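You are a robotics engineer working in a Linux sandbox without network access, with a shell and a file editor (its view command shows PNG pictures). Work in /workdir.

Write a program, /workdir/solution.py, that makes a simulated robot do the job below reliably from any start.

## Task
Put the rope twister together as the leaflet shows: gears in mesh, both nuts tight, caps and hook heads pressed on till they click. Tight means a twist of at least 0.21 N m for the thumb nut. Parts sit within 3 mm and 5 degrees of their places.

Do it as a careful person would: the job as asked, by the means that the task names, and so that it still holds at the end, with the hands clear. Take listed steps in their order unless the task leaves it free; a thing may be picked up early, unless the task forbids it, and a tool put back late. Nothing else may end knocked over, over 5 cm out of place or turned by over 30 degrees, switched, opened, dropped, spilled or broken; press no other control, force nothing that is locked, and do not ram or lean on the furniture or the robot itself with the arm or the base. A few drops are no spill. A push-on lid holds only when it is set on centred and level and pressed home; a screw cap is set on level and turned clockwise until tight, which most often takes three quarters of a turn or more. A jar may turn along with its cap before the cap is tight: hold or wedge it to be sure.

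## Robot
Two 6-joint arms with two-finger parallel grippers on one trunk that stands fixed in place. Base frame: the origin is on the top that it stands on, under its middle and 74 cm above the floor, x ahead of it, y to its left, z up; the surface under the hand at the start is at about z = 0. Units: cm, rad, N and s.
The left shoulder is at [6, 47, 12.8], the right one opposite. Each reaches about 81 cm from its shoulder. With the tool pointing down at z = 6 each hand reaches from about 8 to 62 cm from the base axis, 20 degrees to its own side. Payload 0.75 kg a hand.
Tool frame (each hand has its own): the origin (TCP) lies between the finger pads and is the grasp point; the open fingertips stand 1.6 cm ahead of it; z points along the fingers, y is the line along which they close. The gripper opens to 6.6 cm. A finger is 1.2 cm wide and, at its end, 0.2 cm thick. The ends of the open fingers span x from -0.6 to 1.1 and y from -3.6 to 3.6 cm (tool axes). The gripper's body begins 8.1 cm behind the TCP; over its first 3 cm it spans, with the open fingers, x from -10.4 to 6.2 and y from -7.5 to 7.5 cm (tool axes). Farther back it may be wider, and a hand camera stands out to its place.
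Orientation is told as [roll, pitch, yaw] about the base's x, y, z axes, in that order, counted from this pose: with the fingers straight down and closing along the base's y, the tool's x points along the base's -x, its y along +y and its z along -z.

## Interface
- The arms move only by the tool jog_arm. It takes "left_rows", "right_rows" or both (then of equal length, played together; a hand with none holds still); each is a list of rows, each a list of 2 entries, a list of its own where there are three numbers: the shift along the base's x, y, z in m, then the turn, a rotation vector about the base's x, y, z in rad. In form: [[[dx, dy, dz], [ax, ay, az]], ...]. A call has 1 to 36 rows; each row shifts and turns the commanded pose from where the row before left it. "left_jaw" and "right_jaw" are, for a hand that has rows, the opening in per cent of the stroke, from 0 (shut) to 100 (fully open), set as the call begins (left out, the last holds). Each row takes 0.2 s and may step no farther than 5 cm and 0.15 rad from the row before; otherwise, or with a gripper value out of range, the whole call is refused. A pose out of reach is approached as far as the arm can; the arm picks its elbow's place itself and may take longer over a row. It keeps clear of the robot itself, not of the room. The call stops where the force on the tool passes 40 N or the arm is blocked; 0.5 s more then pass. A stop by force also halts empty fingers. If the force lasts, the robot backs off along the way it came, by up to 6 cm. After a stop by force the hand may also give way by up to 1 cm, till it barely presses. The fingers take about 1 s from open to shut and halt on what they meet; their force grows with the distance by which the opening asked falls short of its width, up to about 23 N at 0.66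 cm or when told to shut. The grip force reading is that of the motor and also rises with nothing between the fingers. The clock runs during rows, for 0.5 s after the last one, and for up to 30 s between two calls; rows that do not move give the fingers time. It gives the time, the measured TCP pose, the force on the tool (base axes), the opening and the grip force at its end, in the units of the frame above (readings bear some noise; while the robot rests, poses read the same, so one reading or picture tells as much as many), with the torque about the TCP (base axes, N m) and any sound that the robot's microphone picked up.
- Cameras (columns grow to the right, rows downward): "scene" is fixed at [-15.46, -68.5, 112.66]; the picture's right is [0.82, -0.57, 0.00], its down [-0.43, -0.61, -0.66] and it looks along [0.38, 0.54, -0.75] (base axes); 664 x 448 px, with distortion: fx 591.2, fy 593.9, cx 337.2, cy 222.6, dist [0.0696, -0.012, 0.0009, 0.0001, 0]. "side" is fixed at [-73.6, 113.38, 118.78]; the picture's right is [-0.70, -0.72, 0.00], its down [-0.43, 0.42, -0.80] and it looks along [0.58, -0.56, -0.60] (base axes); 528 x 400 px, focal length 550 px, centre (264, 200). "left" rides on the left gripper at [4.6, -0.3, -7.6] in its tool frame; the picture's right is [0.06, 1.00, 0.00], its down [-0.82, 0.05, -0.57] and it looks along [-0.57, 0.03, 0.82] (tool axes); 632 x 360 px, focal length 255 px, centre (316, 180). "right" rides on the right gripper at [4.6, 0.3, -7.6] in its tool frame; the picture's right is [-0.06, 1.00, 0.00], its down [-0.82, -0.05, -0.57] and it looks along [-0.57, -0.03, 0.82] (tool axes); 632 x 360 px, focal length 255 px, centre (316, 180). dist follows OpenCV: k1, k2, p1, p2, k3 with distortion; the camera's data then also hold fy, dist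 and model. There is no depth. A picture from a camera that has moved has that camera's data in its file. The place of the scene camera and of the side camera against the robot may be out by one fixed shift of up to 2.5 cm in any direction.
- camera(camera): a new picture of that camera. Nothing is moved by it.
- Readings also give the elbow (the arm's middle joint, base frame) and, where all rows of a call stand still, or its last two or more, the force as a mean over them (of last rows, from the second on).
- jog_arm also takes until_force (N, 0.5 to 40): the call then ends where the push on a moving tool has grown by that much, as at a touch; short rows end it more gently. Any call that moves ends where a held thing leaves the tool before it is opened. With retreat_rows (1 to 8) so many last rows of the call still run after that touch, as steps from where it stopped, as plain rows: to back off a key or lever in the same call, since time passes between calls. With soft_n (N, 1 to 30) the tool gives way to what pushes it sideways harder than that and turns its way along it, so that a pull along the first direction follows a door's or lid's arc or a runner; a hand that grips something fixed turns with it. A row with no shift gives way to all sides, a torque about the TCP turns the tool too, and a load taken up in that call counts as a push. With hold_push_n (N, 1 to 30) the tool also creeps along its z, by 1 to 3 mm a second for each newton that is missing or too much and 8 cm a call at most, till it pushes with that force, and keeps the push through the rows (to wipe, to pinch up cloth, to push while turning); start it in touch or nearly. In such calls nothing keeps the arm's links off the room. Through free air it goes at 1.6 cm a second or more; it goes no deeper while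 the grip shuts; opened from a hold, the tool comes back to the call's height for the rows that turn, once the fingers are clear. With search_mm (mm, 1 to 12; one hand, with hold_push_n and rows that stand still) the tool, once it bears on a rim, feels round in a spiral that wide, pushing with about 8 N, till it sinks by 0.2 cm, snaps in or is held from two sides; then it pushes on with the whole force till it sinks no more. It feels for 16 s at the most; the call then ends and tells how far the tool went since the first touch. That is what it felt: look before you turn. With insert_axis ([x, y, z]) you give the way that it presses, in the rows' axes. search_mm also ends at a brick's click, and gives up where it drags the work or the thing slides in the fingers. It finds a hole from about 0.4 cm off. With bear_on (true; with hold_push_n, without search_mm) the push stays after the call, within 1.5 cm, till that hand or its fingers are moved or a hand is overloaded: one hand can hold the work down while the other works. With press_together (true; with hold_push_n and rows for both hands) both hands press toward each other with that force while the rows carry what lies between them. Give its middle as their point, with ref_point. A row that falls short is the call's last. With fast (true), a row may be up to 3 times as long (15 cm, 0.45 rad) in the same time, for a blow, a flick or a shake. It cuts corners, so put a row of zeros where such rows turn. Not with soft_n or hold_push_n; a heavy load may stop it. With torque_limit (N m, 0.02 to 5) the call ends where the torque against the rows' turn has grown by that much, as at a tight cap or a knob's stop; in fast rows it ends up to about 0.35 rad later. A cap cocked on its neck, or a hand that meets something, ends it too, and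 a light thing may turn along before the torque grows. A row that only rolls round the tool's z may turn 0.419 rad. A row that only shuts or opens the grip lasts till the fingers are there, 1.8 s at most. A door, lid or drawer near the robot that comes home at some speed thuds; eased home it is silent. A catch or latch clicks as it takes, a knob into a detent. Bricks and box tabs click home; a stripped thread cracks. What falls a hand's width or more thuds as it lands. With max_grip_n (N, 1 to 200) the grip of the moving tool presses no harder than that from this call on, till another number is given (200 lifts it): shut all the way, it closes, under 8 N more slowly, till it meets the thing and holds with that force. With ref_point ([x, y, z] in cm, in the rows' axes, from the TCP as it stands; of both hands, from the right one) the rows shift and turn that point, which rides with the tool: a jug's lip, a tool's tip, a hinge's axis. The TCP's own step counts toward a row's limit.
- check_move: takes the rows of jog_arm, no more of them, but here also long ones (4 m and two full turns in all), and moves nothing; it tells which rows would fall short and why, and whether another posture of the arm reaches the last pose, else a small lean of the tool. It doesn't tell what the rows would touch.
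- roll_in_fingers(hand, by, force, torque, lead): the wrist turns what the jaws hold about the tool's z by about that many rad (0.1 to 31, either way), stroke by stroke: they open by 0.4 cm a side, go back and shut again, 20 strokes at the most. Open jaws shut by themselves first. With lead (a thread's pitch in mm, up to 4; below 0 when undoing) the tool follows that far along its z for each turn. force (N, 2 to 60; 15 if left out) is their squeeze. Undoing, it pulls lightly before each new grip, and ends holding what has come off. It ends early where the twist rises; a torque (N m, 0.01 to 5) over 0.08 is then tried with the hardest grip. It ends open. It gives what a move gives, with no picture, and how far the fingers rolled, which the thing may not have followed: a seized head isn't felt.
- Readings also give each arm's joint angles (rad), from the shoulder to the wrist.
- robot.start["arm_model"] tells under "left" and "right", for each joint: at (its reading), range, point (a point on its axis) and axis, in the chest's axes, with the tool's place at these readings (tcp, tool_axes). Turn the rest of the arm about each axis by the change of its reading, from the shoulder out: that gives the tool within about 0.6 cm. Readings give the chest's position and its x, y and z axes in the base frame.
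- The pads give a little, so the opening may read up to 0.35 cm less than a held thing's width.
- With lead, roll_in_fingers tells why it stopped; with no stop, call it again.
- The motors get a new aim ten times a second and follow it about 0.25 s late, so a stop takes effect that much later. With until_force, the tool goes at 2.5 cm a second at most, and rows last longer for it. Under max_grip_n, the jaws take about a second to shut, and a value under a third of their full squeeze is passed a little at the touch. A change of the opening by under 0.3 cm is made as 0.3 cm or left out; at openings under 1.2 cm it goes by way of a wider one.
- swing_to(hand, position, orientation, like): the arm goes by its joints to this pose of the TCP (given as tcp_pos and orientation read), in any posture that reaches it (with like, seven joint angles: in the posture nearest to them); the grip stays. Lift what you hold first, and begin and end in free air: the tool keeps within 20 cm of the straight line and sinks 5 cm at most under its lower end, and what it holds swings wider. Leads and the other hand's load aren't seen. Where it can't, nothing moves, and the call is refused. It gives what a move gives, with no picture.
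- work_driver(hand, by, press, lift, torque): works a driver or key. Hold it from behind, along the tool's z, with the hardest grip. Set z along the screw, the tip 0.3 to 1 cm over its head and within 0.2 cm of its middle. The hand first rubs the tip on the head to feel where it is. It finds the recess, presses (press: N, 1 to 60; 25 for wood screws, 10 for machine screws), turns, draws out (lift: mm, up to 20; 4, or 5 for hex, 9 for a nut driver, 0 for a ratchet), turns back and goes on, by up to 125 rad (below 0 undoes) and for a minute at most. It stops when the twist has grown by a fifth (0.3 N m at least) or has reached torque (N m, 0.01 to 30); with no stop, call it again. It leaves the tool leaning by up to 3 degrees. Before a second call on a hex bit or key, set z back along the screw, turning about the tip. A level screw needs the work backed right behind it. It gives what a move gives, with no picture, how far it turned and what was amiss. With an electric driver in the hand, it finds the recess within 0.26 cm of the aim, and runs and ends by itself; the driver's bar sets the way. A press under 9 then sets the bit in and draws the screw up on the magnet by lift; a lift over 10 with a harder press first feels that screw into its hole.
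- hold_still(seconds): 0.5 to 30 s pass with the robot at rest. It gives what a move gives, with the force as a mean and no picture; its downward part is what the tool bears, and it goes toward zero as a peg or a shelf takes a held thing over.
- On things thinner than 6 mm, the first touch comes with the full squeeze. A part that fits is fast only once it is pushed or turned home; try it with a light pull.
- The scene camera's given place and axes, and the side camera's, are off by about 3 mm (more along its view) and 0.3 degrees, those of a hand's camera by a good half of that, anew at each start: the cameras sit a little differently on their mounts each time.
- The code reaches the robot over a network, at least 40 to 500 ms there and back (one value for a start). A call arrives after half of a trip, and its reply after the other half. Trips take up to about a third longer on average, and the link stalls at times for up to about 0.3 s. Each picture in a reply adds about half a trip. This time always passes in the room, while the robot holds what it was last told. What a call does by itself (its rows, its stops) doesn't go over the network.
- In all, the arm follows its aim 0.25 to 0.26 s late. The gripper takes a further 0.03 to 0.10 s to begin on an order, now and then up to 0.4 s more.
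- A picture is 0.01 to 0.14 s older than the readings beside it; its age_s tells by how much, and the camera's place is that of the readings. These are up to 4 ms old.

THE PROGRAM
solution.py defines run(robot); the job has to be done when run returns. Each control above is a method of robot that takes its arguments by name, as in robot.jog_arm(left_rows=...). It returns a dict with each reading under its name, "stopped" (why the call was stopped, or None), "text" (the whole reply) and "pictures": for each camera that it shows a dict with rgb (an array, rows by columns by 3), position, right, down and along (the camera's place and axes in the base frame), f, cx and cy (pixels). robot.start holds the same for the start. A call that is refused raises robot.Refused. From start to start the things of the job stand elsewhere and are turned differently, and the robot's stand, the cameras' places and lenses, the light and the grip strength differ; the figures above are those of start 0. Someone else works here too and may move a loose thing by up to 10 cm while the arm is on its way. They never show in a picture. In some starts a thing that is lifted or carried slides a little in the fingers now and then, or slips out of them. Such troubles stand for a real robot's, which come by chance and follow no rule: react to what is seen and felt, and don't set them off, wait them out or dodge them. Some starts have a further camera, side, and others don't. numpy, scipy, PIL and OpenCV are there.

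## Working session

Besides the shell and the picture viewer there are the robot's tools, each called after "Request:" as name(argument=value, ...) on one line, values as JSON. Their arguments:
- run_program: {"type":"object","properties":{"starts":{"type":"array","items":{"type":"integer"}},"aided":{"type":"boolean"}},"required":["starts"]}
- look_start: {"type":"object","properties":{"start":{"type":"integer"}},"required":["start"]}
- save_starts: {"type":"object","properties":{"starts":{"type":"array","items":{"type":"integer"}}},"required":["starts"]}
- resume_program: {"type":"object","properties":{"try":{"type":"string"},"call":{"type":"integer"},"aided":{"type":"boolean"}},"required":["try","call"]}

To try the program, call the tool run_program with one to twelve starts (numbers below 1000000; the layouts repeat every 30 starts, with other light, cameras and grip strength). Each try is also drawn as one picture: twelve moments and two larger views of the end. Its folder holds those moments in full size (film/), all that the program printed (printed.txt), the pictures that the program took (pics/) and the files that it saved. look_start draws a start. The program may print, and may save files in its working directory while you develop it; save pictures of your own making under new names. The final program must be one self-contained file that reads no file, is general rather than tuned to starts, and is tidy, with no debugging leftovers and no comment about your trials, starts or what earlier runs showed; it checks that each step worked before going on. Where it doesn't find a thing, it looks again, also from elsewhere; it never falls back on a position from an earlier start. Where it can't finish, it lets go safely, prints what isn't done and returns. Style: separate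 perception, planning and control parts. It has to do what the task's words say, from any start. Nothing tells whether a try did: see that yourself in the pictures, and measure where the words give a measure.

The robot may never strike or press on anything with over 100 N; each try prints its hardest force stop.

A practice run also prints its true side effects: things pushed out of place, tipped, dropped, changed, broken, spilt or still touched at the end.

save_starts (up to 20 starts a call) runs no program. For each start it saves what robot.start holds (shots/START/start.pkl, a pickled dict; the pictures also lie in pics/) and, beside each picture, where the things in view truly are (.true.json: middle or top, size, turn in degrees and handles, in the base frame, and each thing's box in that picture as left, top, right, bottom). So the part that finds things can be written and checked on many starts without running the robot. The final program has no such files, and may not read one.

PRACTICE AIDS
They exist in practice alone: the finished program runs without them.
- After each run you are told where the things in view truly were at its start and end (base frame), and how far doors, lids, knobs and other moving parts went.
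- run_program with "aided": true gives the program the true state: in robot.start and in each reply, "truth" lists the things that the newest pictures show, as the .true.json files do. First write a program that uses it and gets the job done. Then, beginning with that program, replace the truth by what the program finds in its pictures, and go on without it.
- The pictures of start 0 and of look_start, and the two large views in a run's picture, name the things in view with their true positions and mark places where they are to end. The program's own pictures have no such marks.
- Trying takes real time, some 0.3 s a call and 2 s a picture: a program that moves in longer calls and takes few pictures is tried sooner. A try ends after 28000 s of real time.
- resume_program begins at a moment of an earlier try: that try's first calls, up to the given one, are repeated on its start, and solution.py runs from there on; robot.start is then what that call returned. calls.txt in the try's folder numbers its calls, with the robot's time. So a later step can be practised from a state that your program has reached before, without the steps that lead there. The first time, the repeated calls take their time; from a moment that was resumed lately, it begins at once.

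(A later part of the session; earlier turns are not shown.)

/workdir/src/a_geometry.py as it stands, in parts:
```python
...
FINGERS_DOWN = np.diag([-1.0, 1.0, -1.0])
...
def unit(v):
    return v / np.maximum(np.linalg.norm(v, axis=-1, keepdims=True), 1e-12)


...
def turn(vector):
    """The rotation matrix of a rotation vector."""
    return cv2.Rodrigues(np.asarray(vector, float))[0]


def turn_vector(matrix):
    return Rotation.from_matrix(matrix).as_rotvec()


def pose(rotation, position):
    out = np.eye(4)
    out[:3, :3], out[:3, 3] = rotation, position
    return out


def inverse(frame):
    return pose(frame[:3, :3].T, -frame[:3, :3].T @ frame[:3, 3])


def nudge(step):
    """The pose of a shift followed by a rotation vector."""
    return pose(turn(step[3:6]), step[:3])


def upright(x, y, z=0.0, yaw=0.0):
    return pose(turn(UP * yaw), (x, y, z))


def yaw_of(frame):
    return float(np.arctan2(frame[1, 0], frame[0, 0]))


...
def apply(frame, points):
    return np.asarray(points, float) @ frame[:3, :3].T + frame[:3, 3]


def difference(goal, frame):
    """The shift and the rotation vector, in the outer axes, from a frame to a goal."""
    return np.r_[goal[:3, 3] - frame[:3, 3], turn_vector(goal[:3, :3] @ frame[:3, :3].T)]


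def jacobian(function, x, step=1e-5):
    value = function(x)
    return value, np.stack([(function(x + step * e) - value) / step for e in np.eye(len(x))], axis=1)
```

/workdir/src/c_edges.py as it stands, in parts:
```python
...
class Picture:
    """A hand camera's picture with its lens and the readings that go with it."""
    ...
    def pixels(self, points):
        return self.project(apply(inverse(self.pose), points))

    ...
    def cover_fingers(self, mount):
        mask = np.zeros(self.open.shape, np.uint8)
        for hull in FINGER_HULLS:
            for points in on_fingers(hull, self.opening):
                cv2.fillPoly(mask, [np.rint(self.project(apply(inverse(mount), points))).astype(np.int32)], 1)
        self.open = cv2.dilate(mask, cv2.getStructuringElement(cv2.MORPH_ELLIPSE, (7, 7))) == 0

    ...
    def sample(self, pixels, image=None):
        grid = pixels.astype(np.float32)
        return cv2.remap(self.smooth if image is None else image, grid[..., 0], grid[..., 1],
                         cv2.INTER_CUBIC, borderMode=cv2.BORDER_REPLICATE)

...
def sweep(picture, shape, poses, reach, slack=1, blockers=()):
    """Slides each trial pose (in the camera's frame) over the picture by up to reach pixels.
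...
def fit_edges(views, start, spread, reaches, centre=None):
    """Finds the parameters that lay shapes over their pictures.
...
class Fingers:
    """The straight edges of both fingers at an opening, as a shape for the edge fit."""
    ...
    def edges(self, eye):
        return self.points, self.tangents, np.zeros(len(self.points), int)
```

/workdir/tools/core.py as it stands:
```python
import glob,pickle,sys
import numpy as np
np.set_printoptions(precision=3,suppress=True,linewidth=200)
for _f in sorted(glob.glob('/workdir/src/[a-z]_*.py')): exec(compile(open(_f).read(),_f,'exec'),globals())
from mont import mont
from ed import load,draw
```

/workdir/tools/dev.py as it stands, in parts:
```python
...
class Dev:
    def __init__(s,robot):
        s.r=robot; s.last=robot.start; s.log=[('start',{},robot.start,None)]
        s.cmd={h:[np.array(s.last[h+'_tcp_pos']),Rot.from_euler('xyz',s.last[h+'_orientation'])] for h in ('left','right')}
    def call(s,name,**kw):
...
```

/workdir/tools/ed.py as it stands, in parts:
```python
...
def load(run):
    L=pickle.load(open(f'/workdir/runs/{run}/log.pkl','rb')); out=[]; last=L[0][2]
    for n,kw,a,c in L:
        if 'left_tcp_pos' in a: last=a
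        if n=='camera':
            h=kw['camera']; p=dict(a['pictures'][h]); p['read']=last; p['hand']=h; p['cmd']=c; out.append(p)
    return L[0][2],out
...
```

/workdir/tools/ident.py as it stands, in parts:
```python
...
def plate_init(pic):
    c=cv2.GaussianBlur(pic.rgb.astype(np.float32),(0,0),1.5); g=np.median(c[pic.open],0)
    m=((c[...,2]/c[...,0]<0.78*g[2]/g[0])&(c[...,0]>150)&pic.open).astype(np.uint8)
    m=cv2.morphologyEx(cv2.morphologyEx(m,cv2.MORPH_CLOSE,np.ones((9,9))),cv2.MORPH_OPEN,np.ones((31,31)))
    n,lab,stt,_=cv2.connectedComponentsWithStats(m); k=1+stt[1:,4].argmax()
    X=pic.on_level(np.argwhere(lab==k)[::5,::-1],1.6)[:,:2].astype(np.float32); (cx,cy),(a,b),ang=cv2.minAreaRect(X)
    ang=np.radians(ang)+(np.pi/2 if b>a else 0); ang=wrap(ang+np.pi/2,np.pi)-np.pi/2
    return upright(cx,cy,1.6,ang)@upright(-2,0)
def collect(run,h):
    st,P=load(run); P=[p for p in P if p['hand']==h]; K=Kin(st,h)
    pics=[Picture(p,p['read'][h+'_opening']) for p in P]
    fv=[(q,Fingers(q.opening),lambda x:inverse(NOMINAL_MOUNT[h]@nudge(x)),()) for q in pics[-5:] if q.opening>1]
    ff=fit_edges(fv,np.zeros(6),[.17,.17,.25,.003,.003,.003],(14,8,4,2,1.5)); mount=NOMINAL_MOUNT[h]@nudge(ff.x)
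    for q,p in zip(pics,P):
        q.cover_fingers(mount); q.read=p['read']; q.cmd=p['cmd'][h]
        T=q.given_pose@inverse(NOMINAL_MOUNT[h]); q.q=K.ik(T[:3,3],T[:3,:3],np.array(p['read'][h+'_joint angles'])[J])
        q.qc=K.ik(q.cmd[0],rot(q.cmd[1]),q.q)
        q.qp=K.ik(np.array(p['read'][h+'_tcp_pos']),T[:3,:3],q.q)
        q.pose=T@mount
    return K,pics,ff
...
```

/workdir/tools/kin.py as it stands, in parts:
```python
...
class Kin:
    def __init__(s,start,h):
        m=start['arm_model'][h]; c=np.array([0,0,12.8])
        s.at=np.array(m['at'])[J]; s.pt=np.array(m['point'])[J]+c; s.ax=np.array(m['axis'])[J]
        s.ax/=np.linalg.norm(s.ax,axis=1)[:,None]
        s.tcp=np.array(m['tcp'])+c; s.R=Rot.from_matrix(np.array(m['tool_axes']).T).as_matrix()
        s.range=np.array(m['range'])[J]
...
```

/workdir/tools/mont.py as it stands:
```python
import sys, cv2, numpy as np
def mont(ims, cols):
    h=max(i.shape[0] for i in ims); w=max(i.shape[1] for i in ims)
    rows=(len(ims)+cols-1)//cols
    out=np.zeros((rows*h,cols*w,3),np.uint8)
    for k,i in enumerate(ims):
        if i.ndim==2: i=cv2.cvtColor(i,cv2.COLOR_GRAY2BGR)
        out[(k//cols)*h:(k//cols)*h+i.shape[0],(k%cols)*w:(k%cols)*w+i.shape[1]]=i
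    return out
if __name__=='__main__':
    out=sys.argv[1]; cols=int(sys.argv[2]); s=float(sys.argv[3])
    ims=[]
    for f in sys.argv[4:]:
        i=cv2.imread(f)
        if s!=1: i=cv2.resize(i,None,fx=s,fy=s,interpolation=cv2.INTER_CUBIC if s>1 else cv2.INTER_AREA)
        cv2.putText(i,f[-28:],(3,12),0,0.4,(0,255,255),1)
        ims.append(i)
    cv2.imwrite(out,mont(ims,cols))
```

```bash
cd /workdir
cat > src/d_arm_model.py <<'EOF'


# ======================================================================================
# Perception: where the hands truly are
# ======================================================================================

class Chain:
    """An arm's nominal kinematics, in the terms of its motor readings."""

    def __init__(self, start, hand):
        model = start["arm_model"][hand]
        self.used = [i for i, axis in enumerate(model["axis"]) if any(axis)]
        chest = pose(np.array(start["chest axes"]).T, start["chest position"])
        self.zero = np.array(model["at"])[self.used]
        self.limits = np.array(model["range"])[self.used]
        self.points = apply(chest, np.array(model["point"])[self.used])
        self.axes = unit(np.array(model["axis"])[self.used] @ chest[:3, :3].T)
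        self.end = chest @ pose(Rotation.from_matrix(np.array(model["tool_axes"]).T).as_matrix(), model["tcp"])
        self.shoulder = self.points[1]

    def links(self, joints):
        """The tool's pose, and a point on each joint's axis with its direction."""
        rotation, shift = np.eye(3), np.zeros(3)
        points, axes = np.empty((6, 3)), np.empty((6, 3))
        for i, angle in enumerate(joints - self.zero):
            points[i], axes[i] = rotation @ self.points[i] + shift, rotation @ self.axes[i]
            rotation = rotation @ turn(self.axes[i] * angle)
            shift = points[i] - rotation @ self.points[i]
        return pose(rotation, shift) @ self.end, points, axes

    def tool(self, joints):
        return self.links(joints)[0]

    def motion(self, joints):
        """The tool's shift and turn per unit turn of each joint."""
        tool, points, axes = self.links(joints)
        return np.vstack([np.cross(axes, tool[:3, 3] - points).T, axes.T])

    def solve(self, goal, joints, forward=None):
        """The joints near the given ones that put the tool at the goal, or None."""
        joints = np.array(joints, float)
        for _ in range(40):
            error = difference(goal, (forward or self.tool)(joints))
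            if np.abs(error * (1, 1, 1, 20, 20, 20)).max() < 1e-3:
                return joints
            step = np.linalg.lstsq(self.motion(joints), error, rcond=1e-4)[0]
            joints += step * min(1, 0.4 / np.abs(step).max())
        return None

    def read(self, reply, hand):
        """The joints that agree best with the read joints and the read tool pose."""
        joints = np.array(reply[hand + "_joint angles"])[self.used]
        told = pose(Rotation.from_euler("xyz", reply[hand + "_orientation"]).as_matrix() @ FINGERS_DOWN,
                    reply[hand + "_tcp_pos"])
        trust = np.repeat([100, 2000], 3)
        rows = np.vstack([self.motion(joints) * trust[:, None], 1600 * np.eye(6)])
        errors = np.r_[difference(told, self.tool(joints)) * trust, np.zeros(6)]
        return joints + np.linalg.lstsq(rows, errors, rcond=None)[0]

    def loads(self, joints):
        """The weight's torque on each joint, roughly, and that of a weight on the camera's side."""
        tool, points, axes = self.links(joints)
        centres = np.vstack([points[0], (points[1:5] + points[2:6]) / 2, tool[:3, 3] - 13 * tool[:3, 2]])
        masses = np.array([0, 0.8, 0.9, 0.5, 0.3, 0.6])
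        borne = np.cumsum(masses[::-1])[::-1]
        levers = np.cumsum((masses[:, None] * centres)[::-1], axis=0)[::-1] - borne[:, None] * points
        return (0.1 * (axes[:, 1] * levers[:, 0] - axes[:, 0] * levers[:, 1]),
                axes[:, 1] * tool[0, 0] - axes[:, 0] * tool[1, 0])


class Calibration:
    """Maps an arm's motor readings to the true pose of its tool and its camera."""

    OFFSETS, SAG, SIDE_SAG, GAIN, STAND, MOUNT = (slice(6 * i, 6 * i + 6) for i in range(6))
    LENS = slice(36, 40)
    SPREAD = np.r_[0.002, 0.015, 0.02, 0.06, 0.02, 0.03, np.full(6, 0.003), np.full(6, 0.002), np.full(6, 0.005),
                   3, 3, 0.15, 0.004, 0.004, 0.1, 0.03, 0.03, 0.05, 0.002, 0.002, 0.002, 1.5, 0.7, 0.7, 0.003]
    SCATTER = np.r_[0.015, 0.015, 0.015, 0.001, 0.001, 0.001]

    def __init__(self, chain, hand):
        self.chain, self.hand = chain, hand
        self.expected = np.zeros(len(self.SPREAD))
        self.x = self.expected.copy()
        self.sightings = []

    def mount(self, x=None):
        return NOMINAL_MOUNT[self.hand] @ nudge((self.x if x is None else x)[self.MOUNT])

    def tool(self, joints, x=None, loads=None):
        x = self.x if x is None else x
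        weight, side = self.chain.loads(joints) if loads is None else loads
        bent = (joints + x[self.OFFSETS] + x[self.SAG] * weight + x[self.SIDE_SAG] * side
                + x[self.GAIN] * (joints - self.chain.zero))
        foot = upright(*self.chain.shoulder[:2])
        return foot @ nudge(x[self.STAND]) @ inverse(foot) @ self.chain.tool(bent)

    def locate(self, picture):
        """Gives a picture the pose, lens and finger mask that this calibration predicts."""
        picture.pose = self.tool(picture.joints) @ self.mount()
        picture.lens = picture.given_lens + self.x[self.LENS]
        picture.cover_fingers(self.mount())

    def learn_mount(self, pictures):
        """Finds the camera's seat on the hand from the fingers' edges."""
        views = [(p, Fingers(p.opening), lambda x: inverse(NOMINAL_MOUNT[self.hand] @ nudge(x)), ()) for p in pictures]
        for picture in pictures:
            picture.open = np.ones_like(picture.open)
        fit = fit_edges(views, np.zeros(6), (0.17, 0.17, 0.25, 0.003, 0.003, 0.003), (16, 12, 8, 4, 2, 1.5))
        self.expected[self.MOUNT] = self.x[self.MOUNT] = fit.x
        return fit.support > 0.6

    def add_sighting(self, picture, matches, base, to_camera):
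        """Keeps what a picture of the base says about the camera's pose and lens."""
        errors, slopes = jacobian(
            lambda v: matches.misfit(picture, nudge(v) @ to_camera, picture.lens + v[6:]), np.zeros(10))
        root = np.sqrt(matches.weights / (1 + (errors / PIXEL_NOISE) ** 2)) / (3 * PIXEL_NOISE)
        square = np.linalg.qr(np.c_[slopes, errors] * root[:, None], mode="r")[:10]
        blur = square[:, :6] * self.SCATTER
        square = np.linalg.solve(np.linalg.cholesky(np.eye(10) + blur @ blur.T), square)
        self.sightings.append((picture.joints, self.chain.loads(picture.joints), base @ inverse(to_camera),
                               picture.lens - picture.given_lens, square))

    def update(self, rounds=3):
        """Fits all parameters to the sightings so far."""
        def misfit(x):
            mount, rows = self.mount(x), []
            for joints, loads, seen, lens, square in self.sightings:
                change = inverse(self.tool(joints, x, loads) @ mount) @ seen
                rows.append(square @ np.r_[change[:3, 3], cv2.Rodrigues(change[:3, :3])[0].ravel(),
                                           x[self.LENS] - lens, 1])
            return np.concatenate(rows)
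        for _ in range(rounds):
            errors, slopes = jacobian(misfit, self.x, 1e-4)
            trust = np.repeat(1 / (1 + np.sum(errors.reshape(-1, 10) ** 2, axis=1) / 60), 10)
            prior = self.SPREAD ** -2
            self.x = self.x - np.linalg.solve(slopes.T @ (slopes * trust[:, None]) + np.diag(prior),
                                              slopes.T @ (trust * errors) + prior * (self.x - self.expected))
        return np.sum(misfit(self.x).reshape(-1, 10) ** 2, axis=1)
EOF
sed -i 's/    return Rotation.from_matrix(matrix).as_rotvec()/    return Rotation.from_matrix(matrix).as_rotvec()/' src/a_geometry.py
cat > tools/calib.py <<'EOF'
from core import *
from ident import plate_init
def pictures(run,h):
    st,P=load(run); ch=Chain(st,h); out=[]
    for p in P:
        if p['hand']!=h: continue
        q=Picture(p,p['read'][h+'_opening']); q.joints=ch.read(p['read'],h); out.append(q)
    return ch,out
def calibrate(ch,h,pics,fing,W=None,verbose=False):
    c=Calibration(ch,h); c.learn_mount(fing)
    for i,q in enumerate(pics):
        c.locate(q)
        if W is None: 
            W=plate_init(q); T0=sweep(q,BASE,[inverse(q.pose)@upright(*W[:2,3],z,-np.pi/2+a) for z in (0,1.6,3) for a in np.radians(np.arange(-16,17,4))],50,3)[0][1]; W=0
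        else: T0=sweep(q,BASE,[inverse(q.pose)@W@upright(0,0,z,a) for z in ((-1,0,1) if i<3 else (0,)) for a in ((-.06,-.03,0,.03,.06) if i<3 else (0,))],40 if i<3 else 8,2 if i<3 else 1)[0][1]
        f=fit_edges([(q,BASE,lambda x:nudge(x)@T0,())],np.zeros(6),[1,1,1,.05,.05,.05] if i<3 else [.2,.2,.2,.01,.01,.01],(8,6,4,3,2,1.5) if i<3 else (3,2,1.5,1.5)); T=nudge(f.x)@T0
        if np.isscalar(W): W=q.pose@T; W=upright(*W[:2,3],BASE_TOP,yaw_of(W))
        e=difference(W@inverse(T),q.pose)
        if f.support>0.6: c.add_sighting(q,f.matches[0],W,T); chi=c.update(2)
        if verbose: print(i,'%.2f'%f.support,e[:3]*10,np.degrees(e[3:]),chi[-1].round(1))
    return c,W
if __name__=='__main__':
    import time
    ch,pics=pictures('005_start0','left'); t=time.time()
    c,W=calibrate(ch,'left',[pics[i] for i in (1,5,2,6,8,3,4,7,9,10,11,12,13,14,15,16,17,27,28,29,32,33)],pics[19:24],verbose=False); print(time.time()-t,c.update(),c.x)
    for q in pics: c.locate(q); q.__dict__.pop('edge_maps',0)
    ch,pr=pictures('005_start0','right')
    cr,_=calibrate(ch,'right',[pr[i] for i in (0,1,2,3,6)],pr[:2],W,verbose=True)
    for q in pr: cr.locate(q); q.__dict__.pop('edge_maps',0)
    pickle.dump((pics+pr,W),open('/workdir/tmp/p5.pkl','wb'))
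EOF
cd tools; python3 calib.py; python3 - <<'EOF'
from core import *
P,W=pickle.load(open('/workdir/tmp/p5.pkl','rb'))
def ortho(i,c,z,r,n=600):
    q=P[i]; s=np.linspace(-r,r,n); X,Y=np.meshgrid(s,-s); px=q.pixels(np.c_[X.ravel()+c[0],Y.ravel()+c[1],np.full(X.size,z)]).reshape(n,n,2)
    im=np.ascontiguousarray(np.clip(q.sample(px,q.rgb),0,255).astype(np.uint8)[:,:,::-1])
    for k in range(-int(r),int(r)+1):
        u=int((k+r)/(2*r)*(n-1)); im[:8,u]=(0,0,255); im[u,:8]=(0,0,255); im[n//2-3:n//2+3,u]=(255,0,0); im[u,n//2-3:n//2+3]=(255,0,0)
    return im
ims=[ortho(39,(43.3,28.7),1.0,4.5),ortho(43,(41.5,44.6),1.0,8),ortho(27,(14.5,14.4),1.0,3),ortho(48,(21.5,6.9),1.8,2.2),ortho(52,(15.3,-5.4),1.0,5),ortho(52,(15.3,-5.4),3.3,5)]
cv2.imwrite('/workdir/tmp/m.png',mont(ims,3))
EOF
```

```text
7.229685068130493 [ 1.239  3.135  1.415  3.263  2.917  1.687  2.179  2.033  1.642  4.101  2.207  2.867 14.217  4.965  3.542  4.822  3.648  2.669  3.781  5.743  2.117  7.721] [-0.     0.001  0.012 -0.035 -0.014 -0.022  0.    -0.     0.     0.001 -0.    -0.     0.     0.    -0.001 -0.001 -0.    -0.    -0.001  0.     0.    -0.001 -0.001 -0.    -1.562 -1.376  0.001  0.004
 -0.007  0.019  0.125  0.001  0.069  0.001 -0.002 -0.001 -0.594 -0.015 -0.484 -0.   ]
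0 0.95 [-6.627 -7.823 -5.087] [ 1.739 -0.233  2.757] 2.0
1 0.94 [ 0.614 -0.36  -0.675] [ 0.023 -0.021  0.045] 0.2
2 0.85 [1.634 1.245 0.688] [-0.563  0.042  0.06 ] 0.5
3 0.97 [-0.345 -0.135 -1.704] [ 0.128 -0.184 -0.041] 1.6
4 0.86 [1.313 0.95  1.762] [-0.094  0.062  0.072] 1.7
```

View /workdir/tmp/m.png

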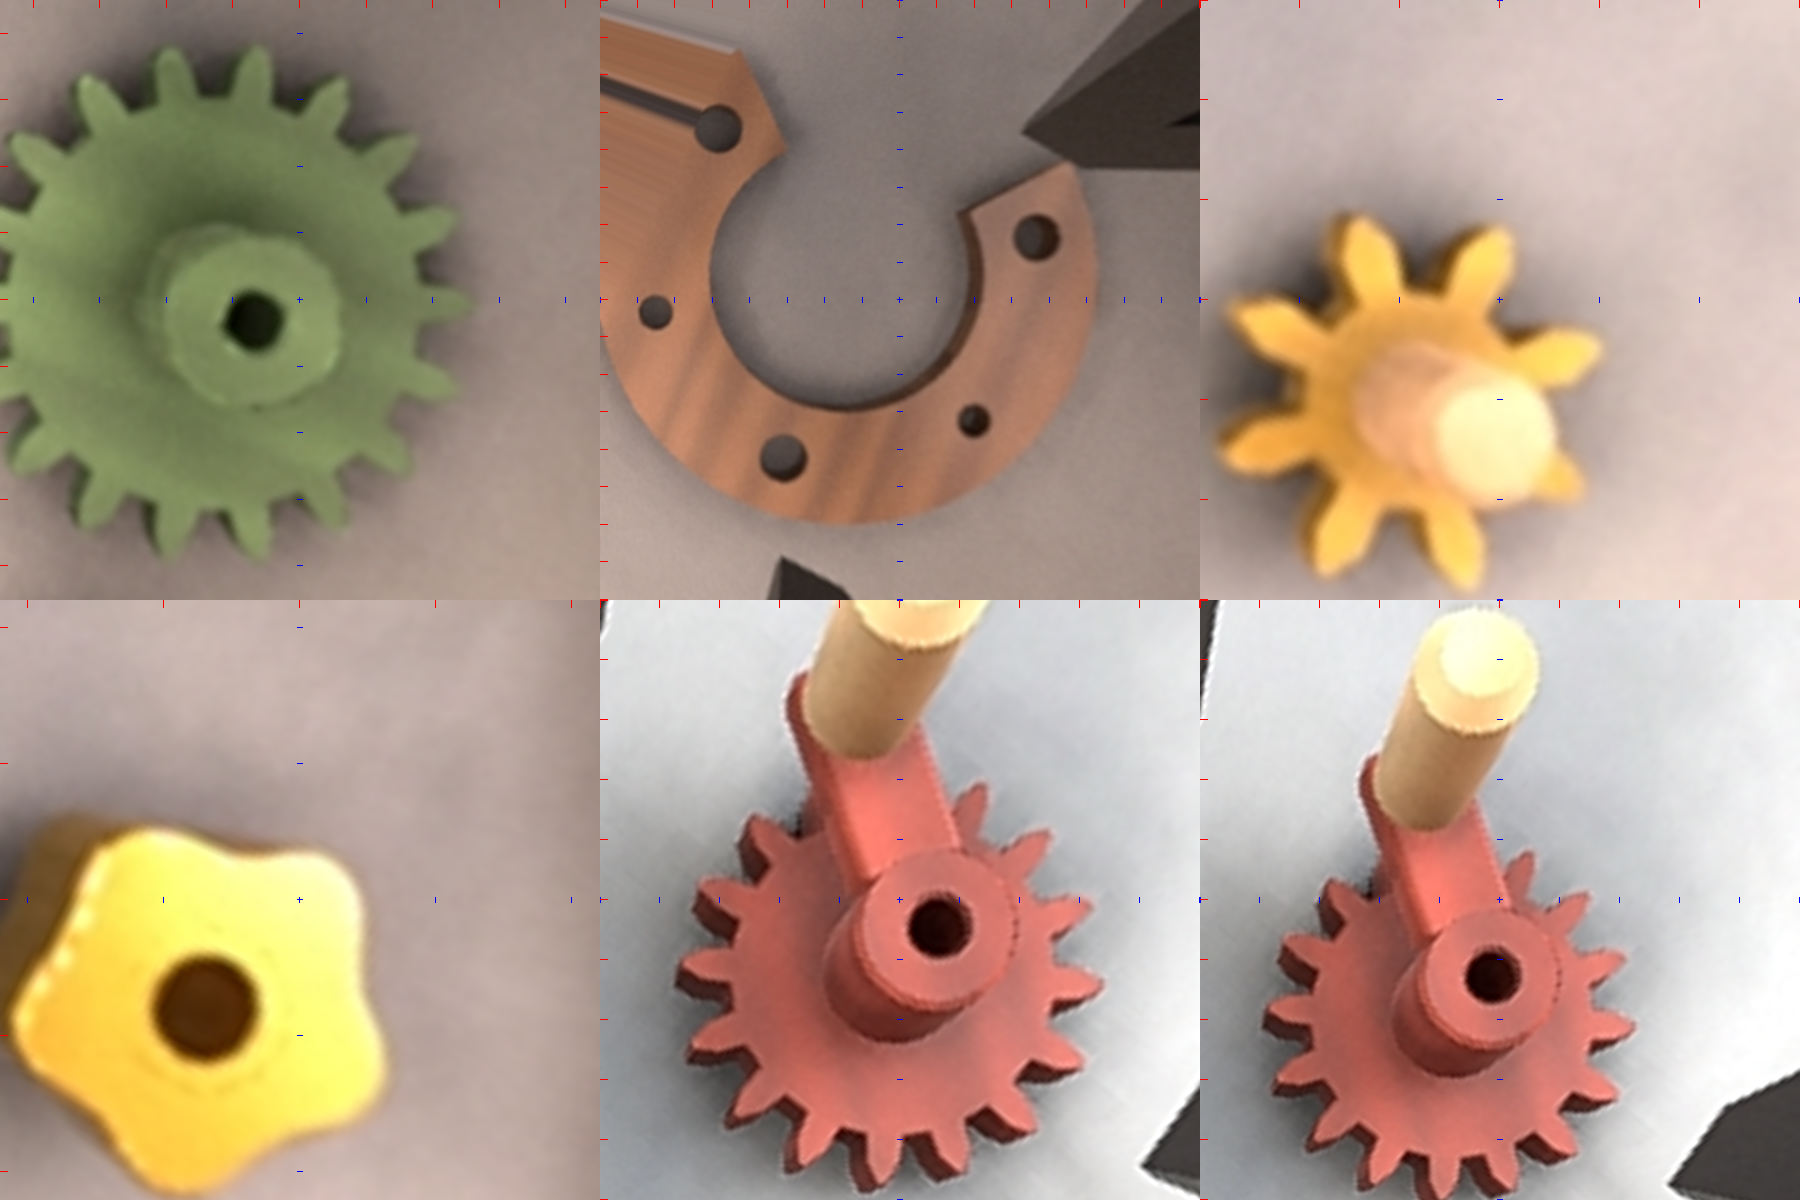

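```bash
cd /workdir && ls -la . src tools tmp runs && wc -l src/*.py tools/*.py
```

```text
.:
total 44
drwxr-xr-x  9 agent agent 4096 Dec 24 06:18 .
drwxr-xr-x 22 root  root  4096 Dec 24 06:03 ..
drwxr-xr-x  2 agent agent 4096 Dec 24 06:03 pics
drwxr-xr-x  9 agent agent 4096 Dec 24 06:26 runs
drwxr-xr-x 32 agent agent 4096 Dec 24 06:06 shots
-rw-r--r--  1 agent agent 1178 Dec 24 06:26 solution.py
drwxr-xr-x  2 agent agent 4096 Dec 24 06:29 src
drwxr-xr-x  3 agent agent 4096 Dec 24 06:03 start0
drwxr-xr-x  2 agent agent 4096 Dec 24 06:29 tmp
drwxr-xr-x  3 agent agent 4096 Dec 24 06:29 tools

runs:
total 36
drwxr-xr-x 9 agent agent 4096 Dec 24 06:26 .
drwxr-xr-x 9 agent agent 4096 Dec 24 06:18 ..
drwxr-xr-x 4 agent agent 4096 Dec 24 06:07 003_start0
drwxr-xr-x 4 agent agent 4096 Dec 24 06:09 004_start0
drwxr-xr-x 4 agent agent 4096 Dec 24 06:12 005_start0
drwxr-xr-x 4 agent agent 4096 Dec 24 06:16 006_start1
drwxr-xr-x 4 agent agent 4096 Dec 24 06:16 006_start4
drwxr-xr-x 4 agent agent 4096 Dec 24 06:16 006_start9
drwxr-xr-x 4 agent agent 4096 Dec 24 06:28 007_start9

src:
total 40
drwxr-xr-x 2 agent agent  4096 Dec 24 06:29 .
drwxr-xr-x 9 agent agent  4096 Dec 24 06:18 ..
-rw-r--r-- 1 agent agent  2241 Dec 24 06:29 a_geometry.py
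-rw-r--r-- 1 agent agent  6997 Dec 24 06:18 b_models.py
-rw-r--r-- 1 agent agent 10771 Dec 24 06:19 c_edges.py
-rw-r--r-- 1 agent agent  7472 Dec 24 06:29 d_arm_model.py

tmp:
total 378320
drwxr-xr-x 2 agent agent      4096 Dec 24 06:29 .
drwxr-xr-x 9 agent agent      4096 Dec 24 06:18 ..
-rw-r--r-- 1 agent agent      3346 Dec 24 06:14 ba.pkl
-rw-r--r-- 1 agent agent 167247913 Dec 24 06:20 ident.pkl
-rw-r--r-- 1 agent agent   1748939 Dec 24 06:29 m.png
-rw-r--r-- 1 agent agent   3560649 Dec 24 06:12 m2.png
-rw-r--r-- 1 agent agent 214820762 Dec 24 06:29 p5.pkl

tools:
total 60
drwxr-xr-x 3 agent agent 4096 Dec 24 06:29 .
drwxr-xr-x 9 agent agent 4096 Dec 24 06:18 ..
drwxr-xr-x 2 agent agent 4096 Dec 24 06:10 __pycache__
-rw-r--r-- 1 agent agent 4279 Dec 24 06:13 ba_plate.py
-rw-r--r-- 1 agent agent 1869 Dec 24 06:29 calib.py
-rw-r--r-- 1 agent agent  257 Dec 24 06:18 core.py
-rw-r--r-- 1 agent agent 1705 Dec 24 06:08 dev.py
-rw-r--r-- 1 agent agent 2183 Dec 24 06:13 ed.py
-rw-r--r-- 1 agent agent 3164 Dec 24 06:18 fingers.py
-rw-r--r-- 1 agent agent 2578 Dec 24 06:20 ident.py
-rw-r--r-- 1 agent agent 2651 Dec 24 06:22 ident2.py
-rw-r--r-- 1 agent agent 2858 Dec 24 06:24 ident3.py
-rw-r--r-- 1 agent agent 1492 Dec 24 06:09 kin.py
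-rw-r--r-- 1 agent agent  756 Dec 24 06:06 mont.py
   84 src/a_geometry.py
  139 src/b_models.py
  204 src/c_edges.py
  138 src/d_arm_model.py
   64 tools/ba_plate.py
   30 tools/calib.py
    6 tools/core.py
   32 tools/dev.py
   41 tools/ed.py
   50 tools/fingers.py
   41 tools/ident.py
   31 tools/ident2.py
   40 tools/ident3.py
   37 tools/kin.py
   18 tools/mont.py
  955 total
```

```bash
cd /workdir && cat src/a_geometry.py src/b_models.py
```

```text
"""Assembles the rope twister with the two arms, guided by the hand cameras.

Lengths are in cm, angles in rad, and poses are 4 x 4 matrices. The file has five parts:
geometry, the models of the things, perception, planning and control.
"""
from dataclasses import dataclass, field
from functools import cached_property

import cv2
import numpy as np
from scipy.spatial.transform import Rotation

# ======================================================================================
# Geometry
# ======================================================================================

UP = np.array([0.0, 0.0, 1.0])
FINGERS_DOWN = np.diag([-1.0, 1.0, -1.0])


def norm(v):
    return float(np.linalg.norm(v))


def unit(v):
    return v / np.maximum(np.linalg.norm(v, axis=-1, keepdims=True), 1e-12)


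def wrap(angle, period=2 * np.pi):
    return (angle + period / 2) % period - period / 2


def polar(radius, angle):
    return np.stack([radius * np.cos(angle), radius * np.sin(angle)], axis=-1)


def turn(vector):
    """The rotation matrix of a rotation vector."""
    return cv2.Rodrigues(np.asarray(vector, float))[0]


def turn_vector(matrix):
    return Rotation.from_matrix(matrix).as_rotvec()


def pose(rotation, position):
    out = np.eye(4)
    out[:3, :3], out[:3, 3] = rotation, position
    return out


def inverse(frame):
    return pose(frame[:3, :3].T, -frame[:3, :3].T @ frame[:3, 3])


def nudge(step):
    """The pose of a shift followed by a rotation vector."""
    return pose(turn(step[3:6]), step[:3])


def upright(x, y, z=0.0, yaw=0.0):
    return pose(turn(UP * yaw), (x, y, z))


def yaw_of(frame):
    return float(np.arctan2(frame[1, 0], frame[0, 0]))


def tilt_of(frame):
    return float(np.arccos(np.clip(frame[2, 2], -1, 1)))


def apply(frame, points):
    return np.asarray(points, float) @ frame[:3, :3].T + frame[:3, 3]


def difference(goal, frame):
    """The shift and the rotation vector, in the outer axes, from a frame to a goal."""
    return np.r_[goal[:3, 3] - frame[:3, 3], turn_vector(goal[:3, :3] @ frame[:3, :3].T)]


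def jacobian(function, x, step=1e-5):
    value = function(x)
    return value, np.stack([(function(x + step * e) - value) / step for e in np.eye(len(x))], axis=1)


# ======================================================================================
# Models of the things
# ======================================================================================

class Prism:
    """An upright solid: a flat outline between two heights."""

    GRID = 0.04

    def __init__(self, outline, low, high, colour, spacing=0.15, rims=(True, True)):
        self.low, self.high, self.colour, self.rims = low, high, colour, rims
        self.outline = np.asarray(outline, float)
        self.points, self.tangents = self._resample(spacing)
        self.corner = self.outline.min(axis=0) - 0.6
        size = np.ceil((self.outline.max(axis=0) + 0.6 - self.corner) / self.GRID).astype(int)
        mask = np.zeros(size[::-1], np.uint8)
        cv2.fillPoly(mask, [np.round((self.outline - self.corner) / self.GRID * 16).astype(np.int32)], 1, shift=4)
        self.field = self.GRID * (cv2.distanceTransform(1 - mask, cv2.DIST_L2, 5)
                                  - cv2.distanceTransform(mask, cv2.DIST_L2, 5))

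    def _resample(self, spacing):
        closed = np.vstack([self.outline, self.outline[:1]])
        run = np.r_[0, np.cumsum(np.linalg.norm(np.diff(closed, axis=0), axis=1))]
        count = int(run[-1] / spacing)
        at = (np.arange(count) + 0.5) * run[-1] / count

        def point(s):
            return np.stack([np.interp(s % run[-1], run, c) for c in closed.T], axis=1)
        chord = point(at + 0.4 * spacing) - point(at - 0.4 * spacing)
        straight = np.linalg.norm(chord, axis=1) > 0.76 * spacing
        return point(at)[straight], unit(chord[straight])

    def distance(self, xy):
        """The signed distance from the outline, negative inside."""
        cell = (xy - self.corner) / self.GRID
        held = np.clip(cell, 0, np.array(self.field.shape[::-1]) - 1)
        index = np.rint(held).astype(int)
        return self.field[index[..., 1], index[..., 0]] + self.GRID * np.linalg.norm(cell - held, axis=-1)

    def gap(self, start, end):
        """How near the flat segments from start to end come to the outline."""
        share = np.linspace(0, 1, 10)[:, None, None]
        return self.distance(start + share * (end - start)).min(axis=0)

    def edges(self, eye):
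        """Points and tangents of the edges that face the eye."""
        outward = np.c_[self.tangents[:, 1], -self.tangents[:, 0]]
        facing = np.sum(outward * (eye[:2] - self.points), axis=1) > 0
        keep = [facing & self.rims[0], np.full(len(facing), self.rims[1])]
        points = [np.c_[self.points[k], np.full(k.sum(), z)] for k, z in zip(keep, (self.low, self.high))]
        return np.vstack(points), np.vstack([np.c_[self.tangents[k], np.zeros(k.sum())] for k in keep])


class Drum(Prism):
    """An upright cylinder; its top rim may be chamfered."""

    def __init__(self, radius, low, high, colour, centre=(0, 0), rims=(True, True), chamfer=0.0):
        self.low, self.high, self.colour, self.rims = low, high, colour, rims
        self.radius, self.centre, self.chamfer = radius, np.array(centre, float), chamfer
        angles = np.linspace(0, 2 * np.pi, max(14, int(radius * 42)), endpoint=False)
        self.outline = self.points = self.centre + polar(radius, angles)
        self.tangents = polar(1.0, angles + np.pi / 2)

    def distance(self, xy):
        return np.linalg.norm(xy - self.centre, axis=-1) - self.radius

    def gap(self, start, end):
        run = end - start
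        share = np.sum((self.centre - start) * run, axis=1) / np.maximum(np.sum(run * run, axis=1), 1e-12)
        return self.distance(start + np.clip(share, 0, 1)[:, None] * run)

    def edges(self, eye):
        points, tangents = super().edges(eye)
        away = eye[:2] - self.centre
        top = points[:, 2] == self.high
        if self.chamfer:
            radial = unit(points[top, :2] - self.centre)
            steep = (eye[2] - self.high) + radial @ away - self.radius > 0
            points[top, 2] -= self.chamfer * steep
            points[top, :2] -= self.chamfer * radial * ~steep[:, None]
        length = self.high - self.chamfer - self.low
        if norm(away) > 2 * self.radius and length > 0.3:
            heights = self.low + np.arange(0.12, length - 0.08, 0.18)
            for side in (-1, 1):
                angle = np.arctan2(away[1], away[0]) + side * np.arccos(self.radius / norm(away))
                flank = np.tile(self.centre + polar(self.radius, angle), (len(heights), 1))
                points = np.vstack([points, np.c_[flank, heights]])
                tangents = np.vstack([tangents, np.tile(UP * side, (len(heights), 1))])
        return points, tangents


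class Shape:
    """A thing made of upright solids, with round marks (bores, screw heads) on their tops."""

    def __init__(self, solids, marks=()):
        self.solids = solids
        self.marks = [Drum(r, z, z, None, (x, y), rims=(False, True)) for x, y, z, r in marks]
        self.radius = max(np.linalg.norm(s.outline, axis=1).max() for s in solids)
        self.height = max(s.high for s in solids)

    def hides(self, points, eye, margin):
        """Which of the points lie behind this shape, grown by the margin, as seen from the eye."""
        hidden = np.zeros(len(points), bool)
        ray = eye - points
        rise = np.where(np.abs(ray[:, 2]) < 1e-6, 1e-6, ray[:, 2])
        for solid in self.solids:
            ends = np.array([[solid.low - margin], [solid.high + margin]])
            first, last = np.clip(np.sort((ends - points[:, 2]) / rise, axis=0), 0, 1)
            near = np.flatnonzero((last > first) & ~hidden)
            if len(near):
                start, run = points[near, :2], ray[near, :2]
                hidden[near] = solid.gap(start + first[near, None] * run, start + last[near, None] * run) < margin
        return hidden

    def edges(self, eye):
        """Points, tangents and feature numbers of the edges that the eye sees."""
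        found = [feature.edges(eye) for feature in self.solids + self.marks]
        points, tangents = np.vstack([f[0] for f in found]), np.vstack([f[1] for f in found])
        feature = np.repeat(np.arange(len(found)), [len(f[0]) for f in found])
        seen = ~self.hides(points, eye, -0.07)
        return points[seen], tangents[seen], feature[seen]


BASE_TOP = 1.6
PIN_CIRCLE = 5.2
CRANK_AXLE = np.array([6.8, 0.0])
SHORT_PINS = polar(PIN_CIRCLE, np.radians([60, 180, 300]))
STUDS = polar(PIN_CIRCLE, np.radians([120, 240]))
AXLE_HEIGHT, PIN_HEIGHT, STUD_HEIGHT = 4.4, 1.1, 3.3
BASE_OUTLINE = np.array([[-8.5, -8], [12.5, -8], [12.5, 8], [-8.5, 8]])

BASE = Shape(
    [Prism(BASE_OUTLINE, -BASE_TOP, 0, "wood", spacing=0.3)]
    + [Drum(0.4, 0, AXLE_HEIGHT, "steel", c, chamfer=0.1) for c in ((0, 0), CRANK_AXLE)]
    + [Drum(0.25, 0, PIN_HEIGHT, "steel", c, chamfer=0.1) for c in SHORT_PINS]
    + [Drum(0.38, 0, STUD_HEIGHT, "steel", c, chamfer=0.08) for c in STUDS],
    [(x, y, 0.0, 0.43) for x in (-7.25, 11.25) for y in (-6.75, 6.75)])
```

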